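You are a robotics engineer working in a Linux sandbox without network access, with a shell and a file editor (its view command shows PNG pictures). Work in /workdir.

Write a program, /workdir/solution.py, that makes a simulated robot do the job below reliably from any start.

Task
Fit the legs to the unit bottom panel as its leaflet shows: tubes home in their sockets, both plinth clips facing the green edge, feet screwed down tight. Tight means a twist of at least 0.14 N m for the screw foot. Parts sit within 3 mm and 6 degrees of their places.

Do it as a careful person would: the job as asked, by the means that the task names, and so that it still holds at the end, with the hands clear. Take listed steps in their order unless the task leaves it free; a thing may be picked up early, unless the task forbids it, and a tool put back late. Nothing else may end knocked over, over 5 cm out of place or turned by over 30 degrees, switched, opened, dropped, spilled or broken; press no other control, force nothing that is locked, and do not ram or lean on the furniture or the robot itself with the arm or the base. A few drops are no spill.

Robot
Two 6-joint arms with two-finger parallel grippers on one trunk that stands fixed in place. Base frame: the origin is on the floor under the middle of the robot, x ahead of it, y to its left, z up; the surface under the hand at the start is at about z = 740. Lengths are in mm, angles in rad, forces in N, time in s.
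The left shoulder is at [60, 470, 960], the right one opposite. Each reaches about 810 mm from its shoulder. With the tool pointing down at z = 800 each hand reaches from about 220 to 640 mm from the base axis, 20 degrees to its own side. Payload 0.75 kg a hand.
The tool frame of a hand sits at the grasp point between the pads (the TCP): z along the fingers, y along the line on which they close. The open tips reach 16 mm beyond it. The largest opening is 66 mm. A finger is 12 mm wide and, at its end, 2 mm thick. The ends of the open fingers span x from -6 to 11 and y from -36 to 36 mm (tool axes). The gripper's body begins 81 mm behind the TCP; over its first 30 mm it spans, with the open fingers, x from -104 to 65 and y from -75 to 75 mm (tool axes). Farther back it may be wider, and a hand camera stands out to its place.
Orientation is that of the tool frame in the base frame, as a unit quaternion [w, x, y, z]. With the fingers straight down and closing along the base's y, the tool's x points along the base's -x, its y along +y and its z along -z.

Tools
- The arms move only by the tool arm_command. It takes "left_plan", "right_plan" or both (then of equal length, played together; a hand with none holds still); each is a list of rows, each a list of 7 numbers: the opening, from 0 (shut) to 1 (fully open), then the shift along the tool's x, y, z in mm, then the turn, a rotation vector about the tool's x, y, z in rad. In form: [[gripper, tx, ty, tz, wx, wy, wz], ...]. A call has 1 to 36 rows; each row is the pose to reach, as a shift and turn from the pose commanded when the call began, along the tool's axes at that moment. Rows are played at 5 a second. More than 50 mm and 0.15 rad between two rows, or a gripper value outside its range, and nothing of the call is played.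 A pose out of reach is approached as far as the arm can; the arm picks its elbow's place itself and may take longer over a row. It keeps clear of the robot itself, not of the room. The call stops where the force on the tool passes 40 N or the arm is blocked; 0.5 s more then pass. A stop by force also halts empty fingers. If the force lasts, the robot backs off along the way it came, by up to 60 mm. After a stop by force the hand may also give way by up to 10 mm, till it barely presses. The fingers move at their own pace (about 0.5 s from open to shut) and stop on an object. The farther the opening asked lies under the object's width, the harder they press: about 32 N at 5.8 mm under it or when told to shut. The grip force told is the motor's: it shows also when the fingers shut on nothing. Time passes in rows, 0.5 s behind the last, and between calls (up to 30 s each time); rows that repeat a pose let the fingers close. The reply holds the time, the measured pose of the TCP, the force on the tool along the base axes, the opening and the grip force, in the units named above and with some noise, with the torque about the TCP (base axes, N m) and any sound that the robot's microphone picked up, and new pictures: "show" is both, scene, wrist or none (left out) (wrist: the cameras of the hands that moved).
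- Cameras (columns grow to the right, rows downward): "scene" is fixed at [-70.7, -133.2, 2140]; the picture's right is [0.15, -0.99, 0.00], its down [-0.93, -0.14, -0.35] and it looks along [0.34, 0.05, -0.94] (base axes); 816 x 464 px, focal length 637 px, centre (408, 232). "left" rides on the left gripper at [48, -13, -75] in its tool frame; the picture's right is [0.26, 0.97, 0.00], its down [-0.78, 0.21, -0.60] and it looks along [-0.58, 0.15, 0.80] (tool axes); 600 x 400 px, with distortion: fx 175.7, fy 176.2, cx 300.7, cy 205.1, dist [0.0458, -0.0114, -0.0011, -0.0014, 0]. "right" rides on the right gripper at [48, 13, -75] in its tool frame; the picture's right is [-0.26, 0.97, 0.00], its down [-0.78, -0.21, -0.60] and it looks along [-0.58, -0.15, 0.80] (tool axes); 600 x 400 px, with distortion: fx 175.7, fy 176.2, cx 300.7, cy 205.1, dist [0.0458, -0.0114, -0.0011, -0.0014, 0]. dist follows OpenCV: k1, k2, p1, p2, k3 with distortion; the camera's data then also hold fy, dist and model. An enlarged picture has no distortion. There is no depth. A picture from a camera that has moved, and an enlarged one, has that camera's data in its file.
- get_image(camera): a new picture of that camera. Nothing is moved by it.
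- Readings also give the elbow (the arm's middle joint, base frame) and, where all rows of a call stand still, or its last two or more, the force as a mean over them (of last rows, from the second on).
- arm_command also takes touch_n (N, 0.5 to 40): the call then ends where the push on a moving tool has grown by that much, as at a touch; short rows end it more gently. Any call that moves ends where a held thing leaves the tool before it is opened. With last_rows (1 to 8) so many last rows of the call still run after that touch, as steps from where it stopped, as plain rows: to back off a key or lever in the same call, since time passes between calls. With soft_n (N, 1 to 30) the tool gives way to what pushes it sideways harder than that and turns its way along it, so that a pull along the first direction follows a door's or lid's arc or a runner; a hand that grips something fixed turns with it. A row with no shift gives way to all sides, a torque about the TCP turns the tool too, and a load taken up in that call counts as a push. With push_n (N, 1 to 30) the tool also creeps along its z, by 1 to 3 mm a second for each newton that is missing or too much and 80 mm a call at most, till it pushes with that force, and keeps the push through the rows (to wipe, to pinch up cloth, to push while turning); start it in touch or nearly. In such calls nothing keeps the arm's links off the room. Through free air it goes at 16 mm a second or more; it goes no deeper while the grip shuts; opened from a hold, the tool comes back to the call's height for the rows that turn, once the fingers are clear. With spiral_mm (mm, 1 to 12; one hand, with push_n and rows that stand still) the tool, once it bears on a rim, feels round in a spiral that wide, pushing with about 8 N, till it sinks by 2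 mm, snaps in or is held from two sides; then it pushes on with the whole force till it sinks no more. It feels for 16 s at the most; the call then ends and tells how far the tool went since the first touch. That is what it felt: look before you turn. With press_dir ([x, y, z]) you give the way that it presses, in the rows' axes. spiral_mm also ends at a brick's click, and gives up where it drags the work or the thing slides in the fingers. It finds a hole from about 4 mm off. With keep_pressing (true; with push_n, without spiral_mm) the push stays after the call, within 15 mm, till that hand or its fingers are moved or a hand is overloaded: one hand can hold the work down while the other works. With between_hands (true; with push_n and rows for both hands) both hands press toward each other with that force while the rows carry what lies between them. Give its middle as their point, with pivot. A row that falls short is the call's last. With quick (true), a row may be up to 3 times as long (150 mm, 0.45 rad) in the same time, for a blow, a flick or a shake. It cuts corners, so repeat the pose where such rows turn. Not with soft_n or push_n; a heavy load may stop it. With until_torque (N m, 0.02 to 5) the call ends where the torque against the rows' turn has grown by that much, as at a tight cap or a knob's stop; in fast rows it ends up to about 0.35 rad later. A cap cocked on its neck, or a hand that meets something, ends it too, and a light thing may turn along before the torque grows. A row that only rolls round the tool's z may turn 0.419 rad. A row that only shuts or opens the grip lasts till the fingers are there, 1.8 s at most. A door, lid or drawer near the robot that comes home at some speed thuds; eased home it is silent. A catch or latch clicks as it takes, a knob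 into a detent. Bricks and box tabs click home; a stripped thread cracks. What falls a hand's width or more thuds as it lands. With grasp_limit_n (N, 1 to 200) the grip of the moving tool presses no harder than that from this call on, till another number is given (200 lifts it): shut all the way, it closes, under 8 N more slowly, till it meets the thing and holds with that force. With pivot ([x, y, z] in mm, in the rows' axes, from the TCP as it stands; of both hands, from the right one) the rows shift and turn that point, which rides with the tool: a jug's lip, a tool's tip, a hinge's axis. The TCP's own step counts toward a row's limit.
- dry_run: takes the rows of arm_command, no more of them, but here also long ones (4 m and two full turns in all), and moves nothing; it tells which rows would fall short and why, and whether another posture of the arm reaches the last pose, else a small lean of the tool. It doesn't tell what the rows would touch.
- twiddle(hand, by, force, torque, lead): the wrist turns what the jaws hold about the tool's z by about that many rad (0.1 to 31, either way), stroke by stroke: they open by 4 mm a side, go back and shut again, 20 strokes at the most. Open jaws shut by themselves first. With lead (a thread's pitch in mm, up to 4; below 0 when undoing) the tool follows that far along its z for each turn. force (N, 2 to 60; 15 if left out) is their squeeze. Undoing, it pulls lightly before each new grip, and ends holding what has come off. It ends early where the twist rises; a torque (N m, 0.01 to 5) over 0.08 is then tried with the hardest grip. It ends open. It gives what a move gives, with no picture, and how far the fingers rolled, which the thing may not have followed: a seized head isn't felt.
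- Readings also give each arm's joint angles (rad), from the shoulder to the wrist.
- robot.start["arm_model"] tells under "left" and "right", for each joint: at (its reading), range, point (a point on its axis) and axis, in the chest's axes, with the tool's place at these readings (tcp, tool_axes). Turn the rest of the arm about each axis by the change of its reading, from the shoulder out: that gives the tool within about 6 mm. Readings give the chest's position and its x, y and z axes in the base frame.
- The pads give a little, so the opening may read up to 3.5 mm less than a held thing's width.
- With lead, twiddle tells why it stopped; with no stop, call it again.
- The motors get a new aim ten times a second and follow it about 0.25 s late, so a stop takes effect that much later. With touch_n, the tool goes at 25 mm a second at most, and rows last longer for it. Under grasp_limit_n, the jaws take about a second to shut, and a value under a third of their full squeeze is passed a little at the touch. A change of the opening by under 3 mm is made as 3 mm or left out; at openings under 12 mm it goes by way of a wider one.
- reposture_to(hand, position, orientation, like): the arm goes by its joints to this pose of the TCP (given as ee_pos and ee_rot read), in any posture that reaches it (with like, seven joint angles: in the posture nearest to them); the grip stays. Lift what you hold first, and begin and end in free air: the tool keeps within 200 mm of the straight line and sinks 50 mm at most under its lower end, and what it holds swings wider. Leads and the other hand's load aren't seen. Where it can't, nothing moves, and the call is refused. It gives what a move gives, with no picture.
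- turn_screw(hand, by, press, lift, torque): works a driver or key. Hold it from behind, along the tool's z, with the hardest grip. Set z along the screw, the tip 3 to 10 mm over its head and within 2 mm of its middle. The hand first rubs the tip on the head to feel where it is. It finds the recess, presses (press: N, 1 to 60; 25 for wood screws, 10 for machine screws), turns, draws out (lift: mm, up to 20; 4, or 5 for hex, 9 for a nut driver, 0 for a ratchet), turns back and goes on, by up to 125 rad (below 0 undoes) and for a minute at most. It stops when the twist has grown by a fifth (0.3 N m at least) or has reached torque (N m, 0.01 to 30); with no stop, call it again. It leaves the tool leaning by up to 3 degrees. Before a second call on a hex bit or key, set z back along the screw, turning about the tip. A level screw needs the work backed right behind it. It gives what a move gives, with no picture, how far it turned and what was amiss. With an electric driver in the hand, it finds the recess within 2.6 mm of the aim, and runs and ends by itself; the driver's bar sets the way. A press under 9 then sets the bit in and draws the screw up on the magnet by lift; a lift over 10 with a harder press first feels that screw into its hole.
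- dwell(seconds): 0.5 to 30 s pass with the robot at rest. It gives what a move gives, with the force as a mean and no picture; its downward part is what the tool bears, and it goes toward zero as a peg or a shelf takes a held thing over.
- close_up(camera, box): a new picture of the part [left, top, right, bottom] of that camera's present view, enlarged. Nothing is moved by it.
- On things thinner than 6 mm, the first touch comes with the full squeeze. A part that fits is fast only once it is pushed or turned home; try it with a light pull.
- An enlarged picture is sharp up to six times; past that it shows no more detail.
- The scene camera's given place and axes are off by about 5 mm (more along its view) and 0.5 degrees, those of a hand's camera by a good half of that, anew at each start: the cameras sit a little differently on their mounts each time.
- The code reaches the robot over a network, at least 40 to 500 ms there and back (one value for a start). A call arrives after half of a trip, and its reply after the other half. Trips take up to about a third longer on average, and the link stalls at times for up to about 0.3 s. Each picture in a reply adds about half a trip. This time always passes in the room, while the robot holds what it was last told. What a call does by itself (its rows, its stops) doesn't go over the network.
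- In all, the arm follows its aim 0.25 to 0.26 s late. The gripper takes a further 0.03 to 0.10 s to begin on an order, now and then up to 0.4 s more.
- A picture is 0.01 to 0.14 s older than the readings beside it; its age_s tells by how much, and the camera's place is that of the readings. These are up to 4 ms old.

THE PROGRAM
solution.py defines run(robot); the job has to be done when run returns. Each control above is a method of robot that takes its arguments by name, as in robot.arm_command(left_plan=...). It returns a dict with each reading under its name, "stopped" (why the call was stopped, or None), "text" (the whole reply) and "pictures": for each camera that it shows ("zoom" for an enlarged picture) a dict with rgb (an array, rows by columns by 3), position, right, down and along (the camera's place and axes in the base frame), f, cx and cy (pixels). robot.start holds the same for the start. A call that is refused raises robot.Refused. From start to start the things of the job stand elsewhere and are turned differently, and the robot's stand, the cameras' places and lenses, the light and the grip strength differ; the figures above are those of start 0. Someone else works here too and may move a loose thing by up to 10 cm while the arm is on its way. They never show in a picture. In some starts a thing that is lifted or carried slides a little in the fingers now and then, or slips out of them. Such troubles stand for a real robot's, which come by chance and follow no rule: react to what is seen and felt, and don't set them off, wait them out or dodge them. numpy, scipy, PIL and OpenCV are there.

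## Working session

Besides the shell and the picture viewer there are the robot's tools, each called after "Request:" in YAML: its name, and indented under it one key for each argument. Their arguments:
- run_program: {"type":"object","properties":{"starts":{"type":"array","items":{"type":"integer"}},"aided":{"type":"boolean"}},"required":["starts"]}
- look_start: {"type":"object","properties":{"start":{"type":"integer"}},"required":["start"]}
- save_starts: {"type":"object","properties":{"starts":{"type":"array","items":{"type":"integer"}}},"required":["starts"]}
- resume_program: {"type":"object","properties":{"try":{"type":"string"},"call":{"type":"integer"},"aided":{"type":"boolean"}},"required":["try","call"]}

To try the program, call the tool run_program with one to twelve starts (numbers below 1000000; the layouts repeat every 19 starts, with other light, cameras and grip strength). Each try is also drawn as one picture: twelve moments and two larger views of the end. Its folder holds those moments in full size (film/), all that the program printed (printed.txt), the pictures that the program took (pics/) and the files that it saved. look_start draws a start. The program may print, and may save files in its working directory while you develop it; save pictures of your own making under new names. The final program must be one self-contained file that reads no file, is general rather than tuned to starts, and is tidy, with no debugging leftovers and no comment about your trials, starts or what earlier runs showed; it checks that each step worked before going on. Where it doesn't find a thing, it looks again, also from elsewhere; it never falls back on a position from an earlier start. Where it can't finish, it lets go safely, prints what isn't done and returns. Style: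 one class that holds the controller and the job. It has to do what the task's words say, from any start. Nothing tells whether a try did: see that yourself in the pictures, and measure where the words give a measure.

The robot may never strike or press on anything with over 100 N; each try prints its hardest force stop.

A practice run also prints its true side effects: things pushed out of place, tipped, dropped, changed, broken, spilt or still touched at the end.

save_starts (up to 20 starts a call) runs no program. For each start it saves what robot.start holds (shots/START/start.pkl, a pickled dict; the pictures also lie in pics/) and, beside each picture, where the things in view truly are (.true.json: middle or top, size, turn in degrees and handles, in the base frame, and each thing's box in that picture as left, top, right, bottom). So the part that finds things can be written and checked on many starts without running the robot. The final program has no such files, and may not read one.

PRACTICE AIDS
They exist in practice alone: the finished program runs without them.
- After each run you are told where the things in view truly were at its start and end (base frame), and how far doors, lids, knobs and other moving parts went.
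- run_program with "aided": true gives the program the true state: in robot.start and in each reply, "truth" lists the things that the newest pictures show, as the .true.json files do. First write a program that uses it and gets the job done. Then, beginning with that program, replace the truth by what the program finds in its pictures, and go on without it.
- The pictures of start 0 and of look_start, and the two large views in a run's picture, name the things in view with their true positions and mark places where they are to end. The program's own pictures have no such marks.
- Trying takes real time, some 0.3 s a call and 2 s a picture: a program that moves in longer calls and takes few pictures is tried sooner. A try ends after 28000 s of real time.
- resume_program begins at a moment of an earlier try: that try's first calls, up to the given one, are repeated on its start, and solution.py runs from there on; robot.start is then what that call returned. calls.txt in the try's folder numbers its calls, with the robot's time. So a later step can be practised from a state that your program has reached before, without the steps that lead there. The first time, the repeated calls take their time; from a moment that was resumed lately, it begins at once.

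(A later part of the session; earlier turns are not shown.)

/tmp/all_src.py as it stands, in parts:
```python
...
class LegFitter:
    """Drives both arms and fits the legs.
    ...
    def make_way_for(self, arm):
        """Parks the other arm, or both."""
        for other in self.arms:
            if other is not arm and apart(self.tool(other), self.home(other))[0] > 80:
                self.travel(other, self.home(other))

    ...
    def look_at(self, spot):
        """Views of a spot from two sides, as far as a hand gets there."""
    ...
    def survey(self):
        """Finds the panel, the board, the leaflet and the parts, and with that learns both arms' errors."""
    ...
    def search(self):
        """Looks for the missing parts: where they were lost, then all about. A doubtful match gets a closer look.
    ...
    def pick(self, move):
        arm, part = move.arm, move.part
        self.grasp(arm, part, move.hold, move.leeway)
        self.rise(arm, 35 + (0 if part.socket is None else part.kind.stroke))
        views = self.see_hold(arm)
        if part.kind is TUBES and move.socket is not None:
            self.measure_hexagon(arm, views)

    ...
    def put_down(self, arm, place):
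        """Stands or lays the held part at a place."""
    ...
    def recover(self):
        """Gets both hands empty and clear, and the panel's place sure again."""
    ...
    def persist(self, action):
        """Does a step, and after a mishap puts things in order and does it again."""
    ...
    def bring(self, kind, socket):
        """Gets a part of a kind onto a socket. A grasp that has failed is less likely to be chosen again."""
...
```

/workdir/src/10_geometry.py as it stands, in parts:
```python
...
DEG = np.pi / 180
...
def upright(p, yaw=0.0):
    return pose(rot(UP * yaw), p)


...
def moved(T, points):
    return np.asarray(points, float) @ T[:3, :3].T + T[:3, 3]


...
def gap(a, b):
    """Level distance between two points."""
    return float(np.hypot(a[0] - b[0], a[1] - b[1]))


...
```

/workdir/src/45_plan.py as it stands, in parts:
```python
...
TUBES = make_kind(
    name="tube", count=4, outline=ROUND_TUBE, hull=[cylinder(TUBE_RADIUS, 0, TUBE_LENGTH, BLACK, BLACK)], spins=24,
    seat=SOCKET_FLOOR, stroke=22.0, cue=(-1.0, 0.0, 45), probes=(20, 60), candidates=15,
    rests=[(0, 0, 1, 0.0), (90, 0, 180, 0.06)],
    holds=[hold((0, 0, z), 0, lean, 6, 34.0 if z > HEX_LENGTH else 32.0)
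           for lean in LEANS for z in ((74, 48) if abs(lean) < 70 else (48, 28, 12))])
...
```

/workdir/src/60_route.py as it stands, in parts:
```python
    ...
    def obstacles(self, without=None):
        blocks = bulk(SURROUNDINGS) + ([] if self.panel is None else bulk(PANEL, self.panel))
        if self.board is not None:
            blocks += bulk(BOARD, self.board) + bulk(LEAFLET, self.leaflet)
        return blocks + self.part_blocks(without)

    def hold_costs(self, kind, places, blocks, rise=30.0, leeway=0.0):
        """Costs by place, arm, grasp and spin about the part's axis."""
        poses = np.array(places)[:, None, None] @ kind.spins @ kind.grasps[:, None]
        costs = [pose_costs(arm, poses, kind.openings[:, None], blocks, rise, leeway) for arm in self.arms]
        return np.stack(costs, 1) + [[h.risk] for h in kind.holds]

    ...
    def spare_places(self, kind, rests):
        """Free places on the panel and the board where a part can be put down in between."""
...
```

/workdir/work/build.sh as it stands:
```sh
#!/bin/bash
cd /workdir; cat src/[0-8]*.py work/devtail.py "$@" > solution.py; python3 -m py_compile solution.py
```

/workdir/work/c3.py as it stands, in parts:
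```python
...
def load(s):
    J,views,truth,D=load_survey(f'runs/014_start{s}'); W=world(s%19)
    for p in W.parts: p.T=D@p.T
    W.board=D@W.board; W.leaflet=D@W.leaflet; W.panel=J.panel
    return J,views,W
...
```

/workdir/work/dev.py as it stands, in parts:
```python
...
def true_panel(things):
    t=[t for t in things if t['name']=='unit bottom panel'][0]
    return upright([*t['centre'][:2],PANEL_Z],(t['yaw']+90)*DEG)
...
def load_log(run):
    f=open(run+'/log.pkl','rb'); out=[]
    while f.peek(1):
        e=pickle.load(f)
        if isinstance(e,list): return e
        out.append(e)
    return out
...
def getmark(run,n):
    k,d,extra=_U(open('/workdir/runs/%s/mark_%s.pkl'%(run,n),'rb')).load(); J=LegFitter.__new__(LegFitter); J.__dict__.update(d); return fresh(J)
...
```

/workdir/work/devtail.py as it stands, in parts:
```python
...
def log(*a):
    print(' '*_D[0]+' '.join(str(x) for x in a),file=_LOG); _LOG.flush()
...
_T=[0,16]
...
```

```bash
cd /workdir && cat > work/x13.py <<'EOF'

_T[1]=9
def experiment(rb):
    J=LegFitter(rb); rb.job=J; J.survey()
    D=J.panel[:3,3]-true_panel(rb.start['truth'])[:3,3]
    p=max((p for p in J.loose(TUBES) if p.T[2,2]<.5),key=lambda p:-p.T[1,3])
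    arm=J.arms[0]; v=J.look_at(moved(p.T,TUBES.middle)); 
    c,yaw=([772,252,740],-9) if J.panel[0,3]>485 else ([690,232,740],10)
    for _ in range(2):
        tk=J.hold_costs(TUBES,[p.T],J.obstacles(p))[0].min(2)[0]
        places=[upright(np.array(c)+[*D[:2],0],(yaw+k)*DEG)@TUBES.rests[1].T for k in (0,180)]
        pc=J.hold_costs(TUBES,places,J.obstacles(p),leeway=12).min(3)[:,0]
        k,g=np.unravel_index((pc+tk).argmin(),pc.shape); log('EXP',pc[k,g],tk[g],TUBES.holds[g].lean/DEG)
        try: J.pick(Record(arm=arm,part=p,hold=TUBES.holds[g],leeway=0,socket=None)); break
        except Trouble: pass
    bs=J.best_spin; J.best_spin=lambda a,ps,o,b,r,l=0:bs(a,ps,o,b,r,14)
    try: J.put_down(arm,places[k])
    except Trouble: J.recover()
    del J.best_spin; log('EXP placed')
    J.parts=[x for x in J.parts if x is not p]; J.lost=[np.array(c,float)]
    J.search()
    far=min(J.loose(TUBES),key=lambda x:gap(x.T[:3,3],c))
    loose=J.loose; J.loose=lambda kind:[x for x in loose(kind) if x is far or x.moves or far not in J.parts]
    J.persist(lambda:J.bring(TUBES,1)); J.make_way_for(None)
EOF
grep -n "class Record\|Record" src/10_geometry.py; work/build.sh work/x13.py; python3 - <<'EOF'
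import pickle
t=pickle.load(open('/workdir/work/truths.pkl','rb'))
for s in (7,12,5): print(s,[(x['name'][-6:],x['centre']) for x in t[s] if x['name'] in('unit bottom panel','unit legs leaflet') or x.get('tilt',0)>45 and 'tube' in x['name']])
EOF
```

```text
9:from types import SimpleNamespace as Record
7 [(' panel', [492.0, 32.0, 773.0]), ('g tube', [714.0, 309.0, 757.0]), ('g tube', [714.0, 363.0, 757.0]), ('eaflet', [789.0, -13.0, 873.0])]
12 [(' panel', [404.0, -55.0, 773.0]), ('g tube', [616.0, 233.0, 757.0]), ('eaflet', [696.0, -2.0, 873.0])]
5 [(' panel', [354.0, 45.0, 773.0]), ('g tube', [586.0, 299.0, 757.0]), ('eaflet', [641.0, 58.0, 873.0])]
```

```bash
cd /workdir && sed -i 's/or far not in J.parts\]/or all(y is not far for y in J.parts)]/' work/x13.py && work/build.sh work/x13.py
```

```text
(no output)
```

Request:
run_program:
  starts: [1926,1931]
  aided: true

```text
start 1926: the program ran to its end; ended at 65 s after 27 calls; force stops 0; side effects: none; picture: runs/034_start1926/film.png
truly, at the start (base frame, mm): unit bottom panel middle [492.0, 32.0, 773.0], turned -91.0 degrees; leg tube middle [544.0, 429.0, 797.0], turned 92.0 degrees; leg tube middle [714.0, 309.0, 757.0], turned 91.0 degrees; leg tube middle [714.0, 364.0, 757.0], turned 79.0 degrees; leg tube middle [563.0, 255.0, 797.0], turned -91.0 degrees; plinth clip middle [375.0, 437.0, 765.0], turned 37.0 degrees; plinth clip middle [356.0, 272.0, 765.0], turned 31.0 degrees; screw foot middle [611.0, -252.0, 771.0], turned -45.0 degrees; screw foot middle [385.0, -324.0, 772.0], turned -33.0 degrees; screw foot middle [517.0, -194.0, 773.0], turned -91.0 degrees; screw foot middle [536.0, -334.0, 771.0], turned -102.0 degrees; unit legs kit board middle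 [483.0, 32.0, 758.0], turned -91.0 degrees
truly, at the end (base frame, mm): unit bottom panel middle [492.0, 32.0, 773.0], turned -91.0 degrees; leg tube middle [544.0, 429.0, 797.0], turned 92.0 degrees; leg tube middle [714.0, 309.0, 757.0], turned 91.0 degrees; leg tube middle [714.0, 364.0, 757.0], turned 79.0 degrees; leg tube middle [563.0, 255.0, 797.0], turned -91.0 degrees; plinth clip middle [375.0, 437.0, 765.0], turned 37.0 degrees; plinth clip middle [356.0, 272.0, 765.0], turned 31.0 degrees; screw foot middle [611.0, -252.0, 771.0], turned -45.0 degrees; screw foot middle [385.0, -324.0, 772.0], turned -33.0 degrees; screw foot middle [517.0, -194.0, 773.0], turned -91.0 degrees; screw foot middle [536.0, -334.0, 771.0], turned -102.0 degrees; wax tin middle [580.0, 685.0, 749.0], turned -90.0 degrees; yellow carton middle [615.0, 765.0, 749.0], turned -84.0 degrees; unit legs leaflet middle [789.0, -12.0, 873.0], turned -98.0 degrees
truly, parts that move: brown mailer right inner wall turns from 90 (shut) to 0 (open) degrees: 0 at the start, 0 to 0 on the way, 0 at the end; brown mailer right wall top turns from 90 (shut) to 0 (open) degrees: 0 at the start, 0 to 0 on the way, 0 at the end; brown mailer right front ear turns from 90 (shut) to 0 (open) degrees: -0 at the start, -0 to -0 on the way, -0 at the end
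in put_down
    place = place @ self.carry(arm, place, arm.held.part.kind.spins, 20)
                                           ^^^^^^^^^^^^^
AttributeError: 'NoneType' object has no attribute 'part'

start 1931: the program ran to its end; ended at 73 s after 27 calls; force stops 0; side effects: none; picture: runs/034_start1931/film.png
truly, at the start (base frame, mm): unit bottom panel middle [404.0, -55.0, 773.0], turned -90.0 degrees; leg tube middle [531.0, 291.0, 797.0], turned 161.0 degrees; leg tube middle [286.0, 151.0, 797.0], turned 50.0 degrees; leg tube middle [615.0, 233.0, 757.0], turned -72.0 degrees; leg tube middle [301.0, 236.0, 797.0], turned -36.0 degrees; plinth clip middle [263.0, 340.0, 765.0], turned 123.0 degrees; plinth clip middle [451.0, 350.0, 765.0], turned -101.0 degrees; screw foot middle [335.0, -280.0, 773.0], turned -90.0 degrees; screw foot middle [349.0, -411.0, 772.0], turned 159.0 degrees; screw foot middle [435.0, -280.0, 773.0], turned -90.0 degrees; screw foot middle [534.0, -345.0, 771.0], turned 163.0 degrees; unit legs kit board middle [395.0, -55.0, 758.0], turned -90.0 degrees; unit legs leaflet middle [696.0, -2.0, 873.0], turned -87.0 degrees
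truly, at the end (base frame, mm): unit bottom panel middle [404.0, -55.0, 773.0], turned -90.0 degrees; leg tube middle [531.0, 291.0, 797.0], turned 161.0 degrees; leg tube middle [286.0, 151.0, 797.0], turned 50.0 degrees; leg tube middle [615.0, 233.0, 757.0], turned -72.0 degrees; plinth clip middle [263.0, 340.0, 765.0], turned 123.0 degrees; plinth clip middle [451.0, 350.0, 765.0], turned -101.0 degrees; screw foot middle [335.0, -280.0, 773.0], turned -90.0 degrees; screw foot middle [349.0, -411.0, 772.0], turned 159.0 degrees; screw foot middle [435.0, -280.0, 773.0], turned -90.0 degrees; screw foot middle [534.0, -345.0, 771.0], turned 163.0 degrees; unit legs leaflet middle [696.0, -2.0, 873.0], turned -87.0 degrees; unit legs kit board middle [395.0, -55.0, 758.0], turned -90.0 degrees; wax tin middle [480.0, 585.0, 749.0], turned -90.0 degrees
truly, parts that move: brown mailer right inner wall turns from 90 (shut) to 0 (open) degrees: 0 at the start, 0 to 0 on the way, 0 at the end; brown mailer right wall top turns from 90 (shut) to 0 (open) degrees: 0 at the start, 0 to 0 on the way, 0 at the end; brown mailer right front ear turns from 90 (shut) to 0 (open) degrees: -0 at the start, -0 to -0 on the way, -0 at the end; brown mailer right outer wall turns from 90 (shut) to 0 (open) degrees: -0 at the start, -0 to -0 on the way, -0 at the end
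in put_down
    place = place @ self.carry(arm, place, arm.held.part.kind.spins, 20)
                                           ^^^^^^^^^^^^^
AttributeError: 'NoneType' object has no attribute 'part'
```

```bash
cd /workdir && grep -h "EXP\|TROUBLE" runs/034_*/log.txt | cut -c1-140
```

```text
EXP inf inf 0.0
TROUBLE #27 no room for the hand
EXP inf inf 0.0
TROUBLE #27 no room for the hand
EXP inf inf 0.0
TROUBLE #27 no room for the hand
EXP inf inf 0.0
TROUBLE #27 no room for the hand
```

```bash
cd /workdir && cat > /tmp/t.py <<'EOF'
exec(open('/workdir/work/dev.py').read())
for r,c,yaw in (('034_start1926',[772,252,740],-9),('034_start1931',[690,232,740],10)):
    J=getmark(r,'end'); tp=true_panel(load_log('/workdir/runs/'+r)[0][2]['truth']); D=J.panel[:3,3]-tp[:3,3]
    for p in [p for p in J.loose(TUBES) if p.T[2,2]<.5]:
        tk=J.hold_costs(TUBES,[p.T],J.obstacles(p),leeway=4)[0].min(2)[0]
        places=[upright(np.array(c)+[*D[:2],0],(yaw+k)*DEG)@TUBES.rests[1].T for k in (0,180)]
        pc=J.hold_costs(TUBES,places,J.obstacles(p),leeway=12).min(3)[:,0].min(0)
        print(r,moved(p.T,TUBES.middle),[(round(h.lean/DEG),round(moved(h.T,[0,0,6])[2]),a.round(),b.round()) for h,a,b in zip(TUBES.holds,tk,pc) if a+b<1e9][:5],np.isfinite(tk).sum(),np.isfinite(pc).sum())
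EOF
python3 /tmp/t.py | sed 's/np.float64//g'
```

```text
034_start1926 [718.97 315.6  756.16] [] 6 4
034_start1926 [718.99 369.65 756.48] [] 5 3
034_start1931 [614.6  230.76 756.86] [(120, 28, (72.0), (108.0)), (120, 12, (54.0), (121.0)), (-120, 28, (72.0), (108.0)), (-120, 12, (53.0), (89.0)), (130, 48, (109.0), (113.0))] 6 34
```

```bash
cd /workdir && cat > work/x13.py <<'EOF'

_T[1]=9
def experiment(rb):
    J=LegFitter(rb); rb.job=J; J.survey()
    D=J.panel[:3,3]-true_panel(rb.start['truth'])[:3,3]
    p=max((p for p in J.loose(TUBES) if p.T[2,2]<.5),key=lambda p:-p.T[1,3])
    arm=J.arms[0]
    c,yaw=([772,252,740],-9) if J.panel[0,3]>470 else ([690,232,740],10)
    for _ in range(6):
        tk=J.hold_costs(TUBES,[p.T],J.obstacles(p))[0].min(2)[0]
        places=[upright(np.array(c)+[*D[:2],0],(yaw+k)*DEG)@TUBES.rests[1].T for k in (0,180)]
        pc=J.hold_costs(TUBES,places,J.obstacles(p),leeway=12).min(3)[:,0]
        direct=np.isfinite((pc+tk).min())
        if not direct:
            mid=J.spare_places(TUBES,TUBES.rests[1:]); mc=J.hold_costs(TUBES,mid,J.obstacles(p)).min(3)[:,0]
            onward=(mc+pc.min(0)).min(1); places,pc=mid,mc+onward[:,None]
        k,g=np.unravel_index((pc+tk).argmin(),pc.shape); log('EXP',direct,pc[k,g],tk[g],TUBES.holds[g].lean/DEG)
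        try: J.pick(Record(arm=arm,part=p,hold=TUBES.holds[g],leeway=0,socket=None))
        except Trouble: continue
        bs=J.best_spin; J.best_spin=lambda a,ps,o,b,r,l=0:bs(a,ps,o,b,r,15)
        try: J.put_down(arm,places[k])
        except Trouble: J.recover()
        del J.best_spin
        if direct: break
    log('EXP placed')
    J.parts=[x for x in J.parts if x is not p]; J.lost=[np.array(c,float)]
    J.search()
    far=min(J.loose(TUBES),key=lambda x:gap(x.T[:3,3],c))
    loose=J.loose; J.loose=lambda kind:[x for x in loose(kind) if x is far or x.moves or all(y is not far for y in J.parts)]
    J.persist(lambda:J.bring(TUBES,1)); J.make_way_for(None)
EOF
work/build.sh work/x13.py
```

```text
(no output)
```

Request:
run_program:
  starts: [1926,1931]
  aided: true

```text
start 1926: the program ran to its end; ended at 281 s after 160 calls; force stops 0; side effects: none; picture: runs/035_start1926/film.png
truly, at the start (base frame, mm): unit bottom panel middle [492.0, 32.0, 773.0], turned -91.0 degrees; leg tube middle [544.0, 429.0, 797.0], turned 92.0 degrees; leg tube middle [714.0, 309.0, 757.0], turned 91.0 degrees; leg tube middle [714.0, 364.0, 757.0], turned 79.0 degrees; leg tube middle [563.0, 255.0, 797.0], turned -91.0 degrees; plinth clip middle [375.0, 437.0, 765.0], turned 37.0 degrees; plinth clip middle [356.0, 272.0, 765.0], turned 31.0 degrees; screw foot middle [611.0, -252.0, 771.0], turned -45.0 degrees; screw foot middle [385.0, -324.0, 772.0], turned -33.0 degrees; screw foot middle [517.0, -194.0, 773.0], turned -91.0 degrees; screw foot middle [536.0, -334.0, 771.0], turned -102.0 degrees; unit legs kit board middle [483.0, 32.0, 758.0], turned -91.0 degrees
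truly, at the end (base frame, mm): unit bottom panel middle [492.0, 32.0, 773.0], turned -91.0 degrees; leg tube middle [544.0, 429.0, 797.0], turned 92.0 degrees; leg tube middle [415.0, -72.0, 823.0], turned 29.0 degrees; leg tube middle [715.0, 367.0, 757.0], turned 79.0 degrees; leg tube middle [563.0, 255.0, 797.0], turned -91.0 degrees; plinth clip middle [375.0, 437.0, 765.0], turned 37.0 degrees; plinth clip middle [356.0, 272.0, 765.0], turned 31.0 degrees; screw foot middle [611.0, -252.0, 771.0], turned -45.0 degrees; screw foot middle [385.0, -324.0, 772.0], turned -33.0 degrees; screw foot middle [517.0, -194.0, 773.0], turned -91.0 degrees; screw foot middle [536.0, -334.0, 771.0], turned -102.0 degrees; brown mailer right inner wall middle [453.0, 759.0, 741.0], turned to 0.0 degrees (shut 90.0, open 0.0); brown mailer right wall top middle [453.0, 792.0, 741.0], turned to 0.0 degrees (shut 90.0, open 0.0); wax tin middle [580.0, 685.0, 749.0], turned -90.0 degrees
truly, parts that move: brown mailer right inner wall turns from 90 (shut) to 0 (open) degrees: 0 at the start, 0 to 0 on the way, 0 at the end; brown mailer right wall top turns from 90 (shut) to 0 (open) degrees: 0 at the start, 0 to 0 on the way, 0 at the end; brown mailer right front ear turns from 90 (shut) to 0 (open) degrees: -0 at the start, -0 to -0 on the way, -0 at the end

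start 1931: the program ran to its end; ended at 291 s after 120 calls; force stops 0; side effects: none; picture: runs/035_start1931/film.png
truly, at the start (base frame, mm): unit bottom panel middle [404.0, -55.0, 773.0], turned -90.0 degrees; leg tube middle [531.0, 291.0, 797.0], turned 161.0 degrees; leg tube middle [286.0, 151.0, 797.0], turned 50.0 degrees; leg tube middle [615.0, 233.0, 757.0], turned -72.0 degrees; leg tube middle [301.0, 236.0, 797.0], turned -36.0 degrees; plinth clip middle [263.0, 340.0, 765.0], turned 123.0 degrees; plinth clip middle [451.0, 350.0, 765.0], turned -101.0 degrees; screw foot middle [335.0, -280.0, 773.0], turned -90.0 degrees; screw foot middle [349.0, -411.0, 772.0], turned 159.0 degrees; screw foot middle [435.0, -280.0, 773.0], turned -90.0 degrees; screw foot middle [534.0, -345.0, 771.0], turned 163.0 degrees; unit legs kit board middle [395.0, -55.0, 758.0], turned -90.0 degrees; unit legs leaflet middle [696.0, -2.0, 873.0], turned -87.0 degrees
truly, at the end (base frame, mm): unit bottom panel middle [404.0, -55.0, 773.0], turned -90.0 degrees; leg tube middle [330.0, -160.0, 823.0], turned -90.0 degrees; leg tube middle [301.0, 236.0, 797.0], turned -36.0 degrees; plinth clip middle [263.0, 340.0, 765.0], turned 123.0 degrees; plinth clip middle [451.0, 350.0, 765.0], turned -101.0 degrees; screw foot middle [335.0, -280.0, 773.0], turned -90.0 degrees; screw foot middle [349.0, -411.0, 772.0], turned 159.0 degrees; screw foot middle [435.0, -280.0, 773.0], turned -90.0 degrees; screw foot middle [534.0, -345.0, 771.0], turned 163.0 degrees; brown mailer right inner wall middle [353.0, 659.0, 741.0], turned to 0.0 degrees (shut 90.0, open 0.0); wax tin middle [480.0, 585.0, 749.0], turned -90.0 degrees; brown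 mailer right wall top middle [353.0, 692.0, 741.0], turned to 0.0 degrees (shut 90.0, open 0.0); brown mailer right outer wall middle [353.0, 726.0, 741.0], turned to -0.0 degrees (shut 90.0, open 0.0); yellow carton middle [515.0, 665.0, 749.0], turned -84.0 degrees; brown mailer right back ear middle [438.0, 735.0, 741.0], turned to 0.0 degrees (shut 90.0, open 0.0); brown mailer right lid wing middle [526.0, 746.0, 741.0], turned to 0.0 degrees (shut 90.0, open 0.0)
truly, parts that move: brown mailer right inner wall turns from 90 (shut) to 0 (open) degrees: 0 at the start, 0 to 0 on the way, 0 at the end; brown mailer right wall top turns from 90 (shut) to 0 (open) degrees: 0 at the start, 0 to 0 on the way, 0 at the end; brown mailer right front ear turns from 90 (shut) to 0 (open) degrees: -0 at the start, -0 to -0 on the way, -0 at the end; brown mailer right outer wall turns from 90 (shut) to 0 (open) degrees: -0 at the start, -0 to -0 on the way, -0 at the end; brown mailer right back ear turns from 90 (shut) to 0 (open) degrees: 0 at the start, 0 to 0 on the way, 0 at the end; brown mailer right lid wing turns from 90 (shut) to 0 (open) degrees: 0 at the start, 0 to 0 on the way, 0 at the end
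```

```bash
cd /workdir && for r in runs/035_*; do echo $r; sed -n '/EXP/,$p' $r/log.txt | grep "EXP\|TROUBLE\|plan\|found\|STOPPED" | cut -c1-130; sed -n '/EXP placed/,$p' $r/log.txt | grep -m2 "settle\|opening 0"; done
```

```text
runs/035_start1926
EXP False 105.6274163819093 10.048657475600672 119.99999999999999
#31 STOPPED stopped in row 3 (left hand): the held thing left the tool; the commanded pose is now the measured one
TROUBLE #31 stopped on the way up: stopped in row 3 (left hand): the held thing left the tool; the commanded pose is now the measu
EXP False 105.47611222243967 9.213017662075444 119.99999999999999
#40 STOPPED stopped in row 3 (left hand): the held thing left the tool; the commanded pose is now the measured one
TROUBLE #40 stopped on the way up: stopped in row 3 (left hand): the held thing left the tool; the commanded pose is now the measu
EXP False 105.47611222243967 15.201362602183869 119.99999999999999
EXP True 96.950061956256 5.607171030266621 130.0
EXP placed
 found tube 0.58 [783.3 256.1 757. ] up -0.0 err[0.3 3.9 0. ] tilt 90/90
 plan ('left', 'lean -40 w 34', 'cost 215.0', array([783.3, 256.1, 757. ]), '->', None, array([408.5,   2.4, 815. ]))
 plan ('left', 'lean -40 w 34', 'cost 215.0', array([783.3, 256.1, 757. ]), '->', None, array([408.5,   2.4, 815. ]))
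 TROUBLE #90 a tube lies the other way round
 plan ('left', 'lean 140 w 32', 'cost 225.5', array([786. , 254.9, 756.3]), '->', None, array([409.9,  72. , 784. ]))
 plan ('left', 'lean 140 w 32', 'cost 225.5', array([786. , 254.9, 756.3]), '->', None, array([409.9,  72. , 784. ]))
 plan ('left', 'lean 75 w 32', 'cost 37.1', array([412.8,  68.3, 783.5]), '->', None, array([408.9,   2.3, 784. ]))
 plan ('left', 'lean 40 w 34', 'cost 11.6', array([408.8,  37.3, 784.9]), '->', 1, None)
 settle [ 2.7 -0.8  3.   0.5] -> 1 [ 0.3  0.8 -0.6  1. ]
 opening 0 31.4 21.7
runs/035_start1931
EXP True 113.72716464430013 39.26090527161683 -119.99999999999999
EXP placed
 found tube 0.62 [686.  236.1 757.3] up -0.0 err[ 0.6 -2.8  0.3] tilt 90/90
 found foot 0.59 [ 526.3 -346.3  770.3] up 1.0 err[-2.4 -0.6 -0.7] tilt 0/0
 plan ('left', 'lean 119 w 34', 'cost 116.5', array([686. , 236.1, 757.3]), '->', None, array([398.5, -90.7, 784. ]))
 plan ('left', 'lean 119 w 34', 'cost 116.5', array([686. , 236.1, 757.3]), '->', None, array([398.5, -90.7, 784. ]))
 plan ('right', 'lean 50 w 34', 'cost 12.4', array([394.6, -91.3, 783.6]), '->', 1, None)
 settle [-0.2  2.   1.1  0.3] -> 2 [ 0.9  1.6 -0.6  0.6]
 opening 0 32.0 32.9
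```

```bash
cd /workdir && sed -n '/EXP/,$p' runs/035_start1926/log.txt | head -36 | cut -c1-150; grep -B8 "#100 STOPPED" runs/033_start64/log.txt | cut -c1-150
```

```text
EXP False 105.6274163819093 10.048657475600672 119.99999999999999
#26 panel False 0.00 0.00/0 [0. 0. 0. 0. 0. 0.]
refit tube 0.83 0.87/404 [-1.   0.   0.4  0.1  0.6 -0. ] err[-1.7  2.9 -0.5] tilt 90/90
 other tube 0.78 0.80/137 [-0.2 -0.1  0.2  0.3  0.6  0. ] err[-2.2  2.3 -0.7] tilt 90/90
ends True
opening 53.0 53.1 0.2
settle [1.8 0.1 3.1 0.7] -> 1 [-1.4 -0.9 -0.9  0.6]
opening 0 32.3 22.4
#31 STOPPED stopped in row 3 (left hand): the held thing left the tool; the commanded pose is now the measured one
TROUBLE #31 stopped on the way up: stopped in row 3 (left hand): the held thing left the tool; the commanded pose is now the measured one
EXP False 105.47611222243967 9.213017662075444 119.99999999999999
#34 panel False 0.00 0.00/0 [0. 0. 0. 0. 0. 0.]
refit tube 0.86 0.91/413 [ 2.  10.7  1.1  8.5 -1.3  0. ] err[-2.3  2.5 -1.3] tilt 89/90
ends True
opening 44.0 44.6 0.0
settle [ 4.9 -2.4 14.   1.3] -> 2 [-0.5  1.1 -1.9  0.7]
opening 0 32.0 21.4
#40 STOPPED stopped in row 3 (left hand): the held thing left the tool; the commanded pose is now the measured one
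TROUBLE #40 stopped on the way up: stopped in row 3 (left hand): the held thing left the tool; the commanded pose is now the measured one
EXP False 105.47611222243967 15.201362602183869 119.99999999999999
#43 panel False 0.00 0.00/0 [0. 0. 0. 0. 0. 0.]
refit tube 0.85 0.89/384 [ 0.2  4.7 -5.6 -3.  -0.2  0. ] err[-3.   2.4 -1.4] tilt 89/90
ends True
opening 44.0 44.6 0.0
settle [-0.2  2.2 -2.5  0.5] -> 2 [-0.4  0.4 -0.2  1. ]
opening 0 32.3 22.1
#51 panel False 0.00 0.00/0 [0. 0. 0. 0. 0. 0.]
hold 0.72/177 [-1.8 -0.4  0.3  0.1  0.7  0. ] err[-2.7  2.4 -0.6] tilt 90/90
put_down #51
 #54 panel True 0.68 0.68/715 [-1.5 -1.2 -0.6 -0.2 -0.1 -0. ]
 hold 0.68/214 [ 0.  -0.1  0.  -0.   0.1 -0. ] err[ 1.3 -1.3 -0.1] tilt 89/89
 opening 62.0 62.4 0.0
 #60 panel True 0.89 0.90/1069 [ 1.6  1.5 -0.1  0.1 -0.1  0.1]
 refit tube 0.82 0.85/348 [ 0.  -3.4  3.6  0.   0.3 -0. ] err[ 2.3 -1.  -0.3] tilt 90/90
  other clip 0.94 0.96/128 [-0.4 -0.2  0.7 -0.1  0.4 -0.2] err[-4.7  1.2 -0.7] tilt 0/0 yawerr 0.6
EXP True 96.950061956256 5.607171030266621 130.0
 ends True
 opening 59.0 59.1 0.1
 settle [1.4 1.4 1.1 0.4] -> 1 [ 1.   0.4 -0.3  0.4]
 opening 0 32.9 32.6
 #99 panel True 0.85 0.86/770 [-0.6  0.4 -0.7  0.1 -0.   0. ]
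 hold 0.76/350 [ 1.8  0.2  0.9  0.4 -1.3  0. ] err[-0.1 -0.2 -1.1] tilt 88/87
 hex err[-0.1 -0.2 -1.2] tilt 87/87
 put_on #99
  #100 STOPPED stopped in row 5 (right hand): the held thing left the tool; the commanded pose is now the measured one
```

```bash
cd /workdir && cat src/10_geometry.py src/20_shapes.py
```

```text
"""Fits four legs to a unit's bottom panel: tubes into the sockets, clips onto the two tubes at the green edge,
then the feet, screwed down tight.

All things are found by fitting the edges of their shapes to the cameras' pictures. Lengths are in mm, angles in
rad, and a pose is a 4 x 4 matrix, in the base frame unless something else is said.
"""

from contextlib import suppress
from types import SimpleNamespace as Record

import cv2
import numpy as np
from scipy.spatial import ConvexHull
from scipy.spatial.transform import Rotation

DEG = np.pi / 180
UP = np.array([0.0, 0.0, 1.0])


# ---------------------------------------------------------------- geometry

def pose(R=np.eye(3), p=(0, 0, 0)):
    T = np.eye(4)
    T[:3, :3], T[:3, 3] = R, p
    return T


def inverse(T):
    return pose(T[:3, :3].T, -T[:3, :3].T @ T[:3, 3])


def rot(vector):
    return cv2.Rodrigues(np.asarray(vector, float))[0]


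def rotvec(R):
    return Rotation.from_matrix(R).as_rotvec()


def shift(x=0.0, y=0.0, z=0.0):
    return pose(p=(x, y, z))


def upright(p, yaw=0.0):
    return pose(rot(UP * yaw), p)


def step(twist):
    """The pose for a shift and a rotation vector."""
    return pose(rot(twist[3:]), twist[:3])


def twist_of(T):
    return np.r_[T[:3, 3], rotvec(T[:3, :3])]


def moved(T, points):
    return np.asarray(points, float) @ T[:3, :3].T + T[:3, 3]


def adjoint(T):
    """Carries small twists from the frame T into the frame that T is given in."""
    R = T[:3, :3]
    return np.block([[R, np.cross(T[:3, 3], R.T).T], [np.zeros((3, 3)), R]])


def unit(v):
    return v / np.maximum(np.linalg.norm(v, axis=-1, keepdims=True), 1e-9)


def wrap(angle, period=2 * np.pi):
    return (angle + period / 2) % period - period / 2


def bearing(v):
    return np.arctan2(v[1], v[0])


def flat(angle):
    return np.array([np.cos(angle), np.sin(angle), 0.0])


def gap(a, b):
    """Level distance between two points."""
    return float(np.hypot(a[0] - b[0], a[1] - b[1]))


def attitude(heading, lean):
    """Tool axes with the jaws level and the fingers leaning from straight down toward a heading."""
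    return rot(UP * heading) @ rot([0, np.pi - lean, 0])


def orthonormal(M):
    u, _, vt = np.linalg.svd(np.asarray(M, float))
    return u @ vt


def between(A, B, share):
    """The pose that share of the way from A to B."""
    turn = rotvec(A[:3, :3].T @ B[:3, :3])
    return pose(A[:3, :3] @ rot(turn * share), A[:3, 3] + (B[:3, 3] - A[:3, 3]) * share)


def apart(A, B):
    """Distance and angle between two poses."""
    d = twist_of(inverse(A) @ B)
    return np.linalg.norm(d[:3]), np.linalg.norm(d[3:])


# ---------------------------------------------------------------- shapes of the parts

def polygon(radius, corners, middle=(0, 0)):
    a = np.arange(corners) * 2 * np.pi / corners
    return np.c_[np.cos(a), np.sin(a)] * radius + middle


def rectangle(x0, x1, y0, y1):
    return np.array([[x0, y0], [x1, y0], [x1, y1], [x0, y1]], float)


def sides(outline):
    """Outward normals and offsets of a convex outline that runs anticlockwise."""
    d = np.roll(outline, -1, 0) - outline
    n = unit(np.c_[d[:, 1], -d[:, 0]])
    return n, (n * outline).sum(1)


def prism(outline, z0, z1, top, side, mark=None, radius=None, bevel=0.0):
    """A convex upright solid with the tones of faces that look up and sideways. mark is (outline, tone, depth)
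    of a patch or a hole in its top. A round one may have a bevel round its top."""
    n, offset = sides(outline)
    middle = np.r_[outline.mean(0), (z0 + z1) / 2]
    planes = [np.c_[n, 0 * offset, offset], [[0, 0, -1, -z0], [0, 0, 1, z1]]]
    rings = [(outline, z0), (outline, z1 - bevel)] + ([(mark[0], z1 - mark[2])] if mark else [])
    if bevel:
        planes.insert(0, np.c_[n, 1 + 0 * offset, offset + z1 - bevel])
        rings.append((outline - bevel * unit(outline - middle[:2]), z1))
    planes = np.vstack(planes)
    facing = np.vstack([np.c_[n, 0 * offset]] * (len(planes) // len(n)) + [[-UP, UP]])
    return Record(outline=outline, z0=z0, z1=z1, top=top, side=side, mark=mark, radius=radius, rings=rings,
                  normals=planes[:, :3], offsets=planes[:, 3], facing=facing, middle=middle,
                  bound=np.hypot(np.linalg.norm(outline - middle[:2], axis=1).max(), (z1 - z0) / 2))


def cylinder(radius, z0, z1, top, side, mark=None, middle=(0, 0), bevel=0.0):
    return prism(polygon(radius, 32, middle), z0, z1, top, side, mark, radius, bevel)


# A tone is what a face is expected to look like: (brightness, warmth of colour).
HOLE, BLACK, BLACK_TOP = (0.0, 0.0), (0.12, 0.0), (0.2, 0.0)
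GREY, GREY_TOP = (0.27, 0.0), (0.52, 0.0)
WHITE, WHITE_TOP, GREEN = (0.66, 0.0), (1.0, 0.0), (0.4, 0.0)
WOOD, TABLE = (0.55, 0.35), (0.5, 0.15)

TABLE_Z, BOARD_Z, PANEL_Z = 740.0, 749.0, 767.0
SOCKETS = np.array([[-75.0, 105.0], [-75.0, -105.0], [75.0, 105.0], [75.0, -105.0]])  # green edge first
COLLAR_TOP, SOCKET_FLOOR = 30.0, 8.0  # over the panel's face
THREAD_START, THREAD_END, PITCH = 90.0, 78.0, 3.0  # where a foot's stem ends, over the panel's face
TUBE_LENGTH, TUBE_RADIUS, HEX_LENGTH = 96.0, 17.0, 22.0
FOOT_HEIGHT, FOOT_RADIUS, STEM_LENGTH = 44.0, 26.1, 30.0
CLIP_HEIGHT, RING_HEIGHT, RING_RADIUS, PLATE_MIDDLE = 32.0, 19.0, 21.5, -32.6


def panel_shape(marked=True):
    """Origin in the middle of the top face, x away from the green edge."""
    solids = [prism(rectangle(-125, 125, -150, 150), -18, 0, WHITE_TOP, (0.55, 0.2),
                    (rectangle(-126, -117, -150, 150), GREEN, 0) if marked else None)]
    for x, y in SOCKETS:
        solids.append(prism(rectangle(x - 30, x + 30, y - 30, y + 30), 0, 8, BLACK_TOP, BLACK))
        solids.append(cylinder(23, 8, COLLAR_TOP, BLACK_TOP, BLACK, (polygon(17.5, 6, (x, y)), HOLE, 0), (x, y)))
    return solids


def tube_shape(with_hex=True):
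    """Origin at the hexagonal end, with a corner of it along x."""
    end = (prism(polygon(17, 6), 1, HEX_LENGTH, BLACK, BLACK) if with_hex
           else cylinder(15.8, 1, HEX_LENGTH, BLACK, BLACK))
    bore = (polygon(10.75, 32), HOLE, 1.5)
    return [end, cylinder(TUBE_RADIUS, HEX_LENGTH, TUBE_LENGTH, BLACK_TOP, BLACK, bore, bevel=0.4)]


def foot_shape():
    """Origin at the end of the stem."""
    return [cylinder(10, 2, STEM_LENGTH, GREY_TOP, BLACK),
            cylinder(FOOT_RADIUS, STEM_LENGTH, FOOT_HEIGHT, GREY_TOP, GREY, bevel=1.1)]


def clip_shape():
    """Origin under the middle of the ring, x from the plate toward the ring's mouth."""
    solids = [prism(rectangle(PLATE_MIDDLE - 1.8, PLATE_MIDDLE + 1.8, -25.6, 25.6), 0, CLIP_HEIGHT, WHITE_TOP, WHITE),
              prism(rectangle(PLATE_MIDDLE + 1.2, -19, -7.8, 7.8), 0, RING_HEIGHT, WHITE_TOP, WHITE)]
    inner = np.linspace(48, 312, 14)
    outer = np.r_[39, inner[1:-1], 321]
    for k in range(13):
        piece = [flat(inner[k] * DEG) * 17.5, flat(outer[k] * DEG) * RING_RADIUS,
                 flat(outer[k + 1] * DEG) * RING_RADIUS, flat(inner[k + 1] * DEG) * 17.5]
        solids.append(prism(np.array(piece)[:, :2], 0, RING_HEIGHT, WHITE_TOP, WHITE))
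    return solids


def finger_shape(side):
    """A hull round one finger, with the origin in its pad."""
    corners = np.array([[k * x, side * y, z] for k in (-1, 1) for x, y, z in
                        [(7.5, -0.5, 17), (7.5, 3, 17), (19, -0.5, -36), (19, 20, -32), (30, -0.5, -54),
                         (30, 27, -54), (30, -0.5, -85), (30, 27, -85)]])
    planes = np.unique(ConvexHull(corners).equations.round(5), axis=0)
    return [Record(normals=planes[:, :3], offsets=-planes[:, 3], facing=planes[:, :3], top=BLACK, side=BLACK, mark=None,
                   middle=np.array([0, side * 12, -40.0]), bound=62)]


FINGERS = {side: finger_shape(side) for side in (-1, 1)}
PANEL, PLAIN_PANEL, TUBE, ROUND_TUBE = panel_shape(), panel_shape(False), tube_shape(), tube_shape(False)
FOOT, CLIP = foot_shape(), clip_shape()
PANEL_FACE = [prism(rectangle(-108, 116, -141, 141), -1, 0, WHITE_TOP, WHITE)]
BOARD = [prism(rectangle(-150, 150, -420, 420), -9, 0, WOOD, WOOD),
         prism(rectangle(-48, 105, 190, 334), 0, 16, WOOD, WOOD),
         prism(rectangle(-91, 70, -345, -195), 0, 28, WOOD, WOOD)]
LEAFLET_LEAN = 28.7 * DEG
LEAFLET = [prism(rectangle(-1, 1, -208, 208), 0, 302, WHITE, WHITE)]
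# The table, and the robot's own stand and shoulders with the margin that its arms keep.
SURROUNDINGS = [prism(rectangle(-500, 1500, -1500, 1500), 0, TABLE_Z, TABLE, TABLE),
                prism(rectangle(-500, 180, -600, 600), 0, 840, BLACK, BLACK),
                *(cylinder(115, 0, 1020, BLACK, BLACK, middle=(60, y)) for y in (-470, 470))]


def cast(things, eye, rays):
    """Distance, tone and number of the first of the (shape, pose) things that each ray meets."""
    depth = np.full(len(rays), np.inf)
    tone = np.tile(WOOD, (len(rays), 1))
    owner = np.full(len(rays), -1)
    for number, (shape, T) in enumerate(things):
        origin, d = moved(inverse(T), eye), rays @ T[:3, :3]
        for s in shape:
            to = s.middle - origin
            along = d @ to
            near = np.flatnonzero((to @ to - along ** 2 < s.bound ** 2) & (along > -s.bound))
            if not len(near):
                continue
            slope = d[near] @ s.normals.T
            t = (s.offsets - s.normals @ origin) / np.where(np.abs(slope) < 1e-9, 1e-9, slope)
            entering = np.where(slope <= -1e-9, t, -np.inf)
            first, face = entering.max(1), entering.argmax(1)
            hit = (first < np.where(slope > -1e-9, t, np.inf).min(1)) & (first > 0) & (first < depth[near])
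            k, on_top = near[hit], face[hit] == len(s.normals) - 1
            depth[k], owner[k] = first[hit], number
            tone[k] = s.side + np.outer((s.facing @ T[2, :3]).clip(0, 1)[face[hit]], np.subtract(s.top, s.side))
            if s.mark is not None:
                n, offset = sides(s.mark[0])
                spot = (origin + d[k] * (depth[k] + s.mark[2] / np.maximum(-d[k, 2], 0.05))[:, None])[:, :2]
                tone[k[on_top & (spot @ n.T < offset).all(1)]] = s.mark[1]
    return depth, tone, owner


def edge_points(shape, eye, spacing):
    """Points and directions along all creases, marks and contours of a shape seen from eye."""
    lines = []
    for s in shape:
        for outline, z in s.rings:
            a = np.c_[outline, np.full(len(outline), z)]
            lines.append(np.stack([a, np.roll(a, -1, 0)], 1))
        posts = s.outline
        if s.radius:
            to = eye[:2] - s.middle[:2]
            half = np.arccos(min(1.0, s.radius / max(np.linalg.norm(to), 1e-6)))
            posts = np.array([s.middle[:2] + s.radius * flat(bearing(to) + k * half)[:2] for k in (-1, 1)])
        lines.append(np.stack([np.c_[posts, np.full(len(posts), z)] for z in (s.z0, s.z1)], 1))
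    lines = np.concatenate(lines)
    d = lines[:, 1] - lines[:, 0]
    count = np.maximum(1, np.round(np.linalg.norm(d, axis=1) / spacing)).astype(int)
    k = np.repeat(np.arange(len(lines)), count)
    share = (np.arange(len(k)) - np.repeat(np.cumsum(count) - count, count) + 0.5) / count[k]
    return lines[k, 0] + d[k] * share[:, None], unit(d[k])
```

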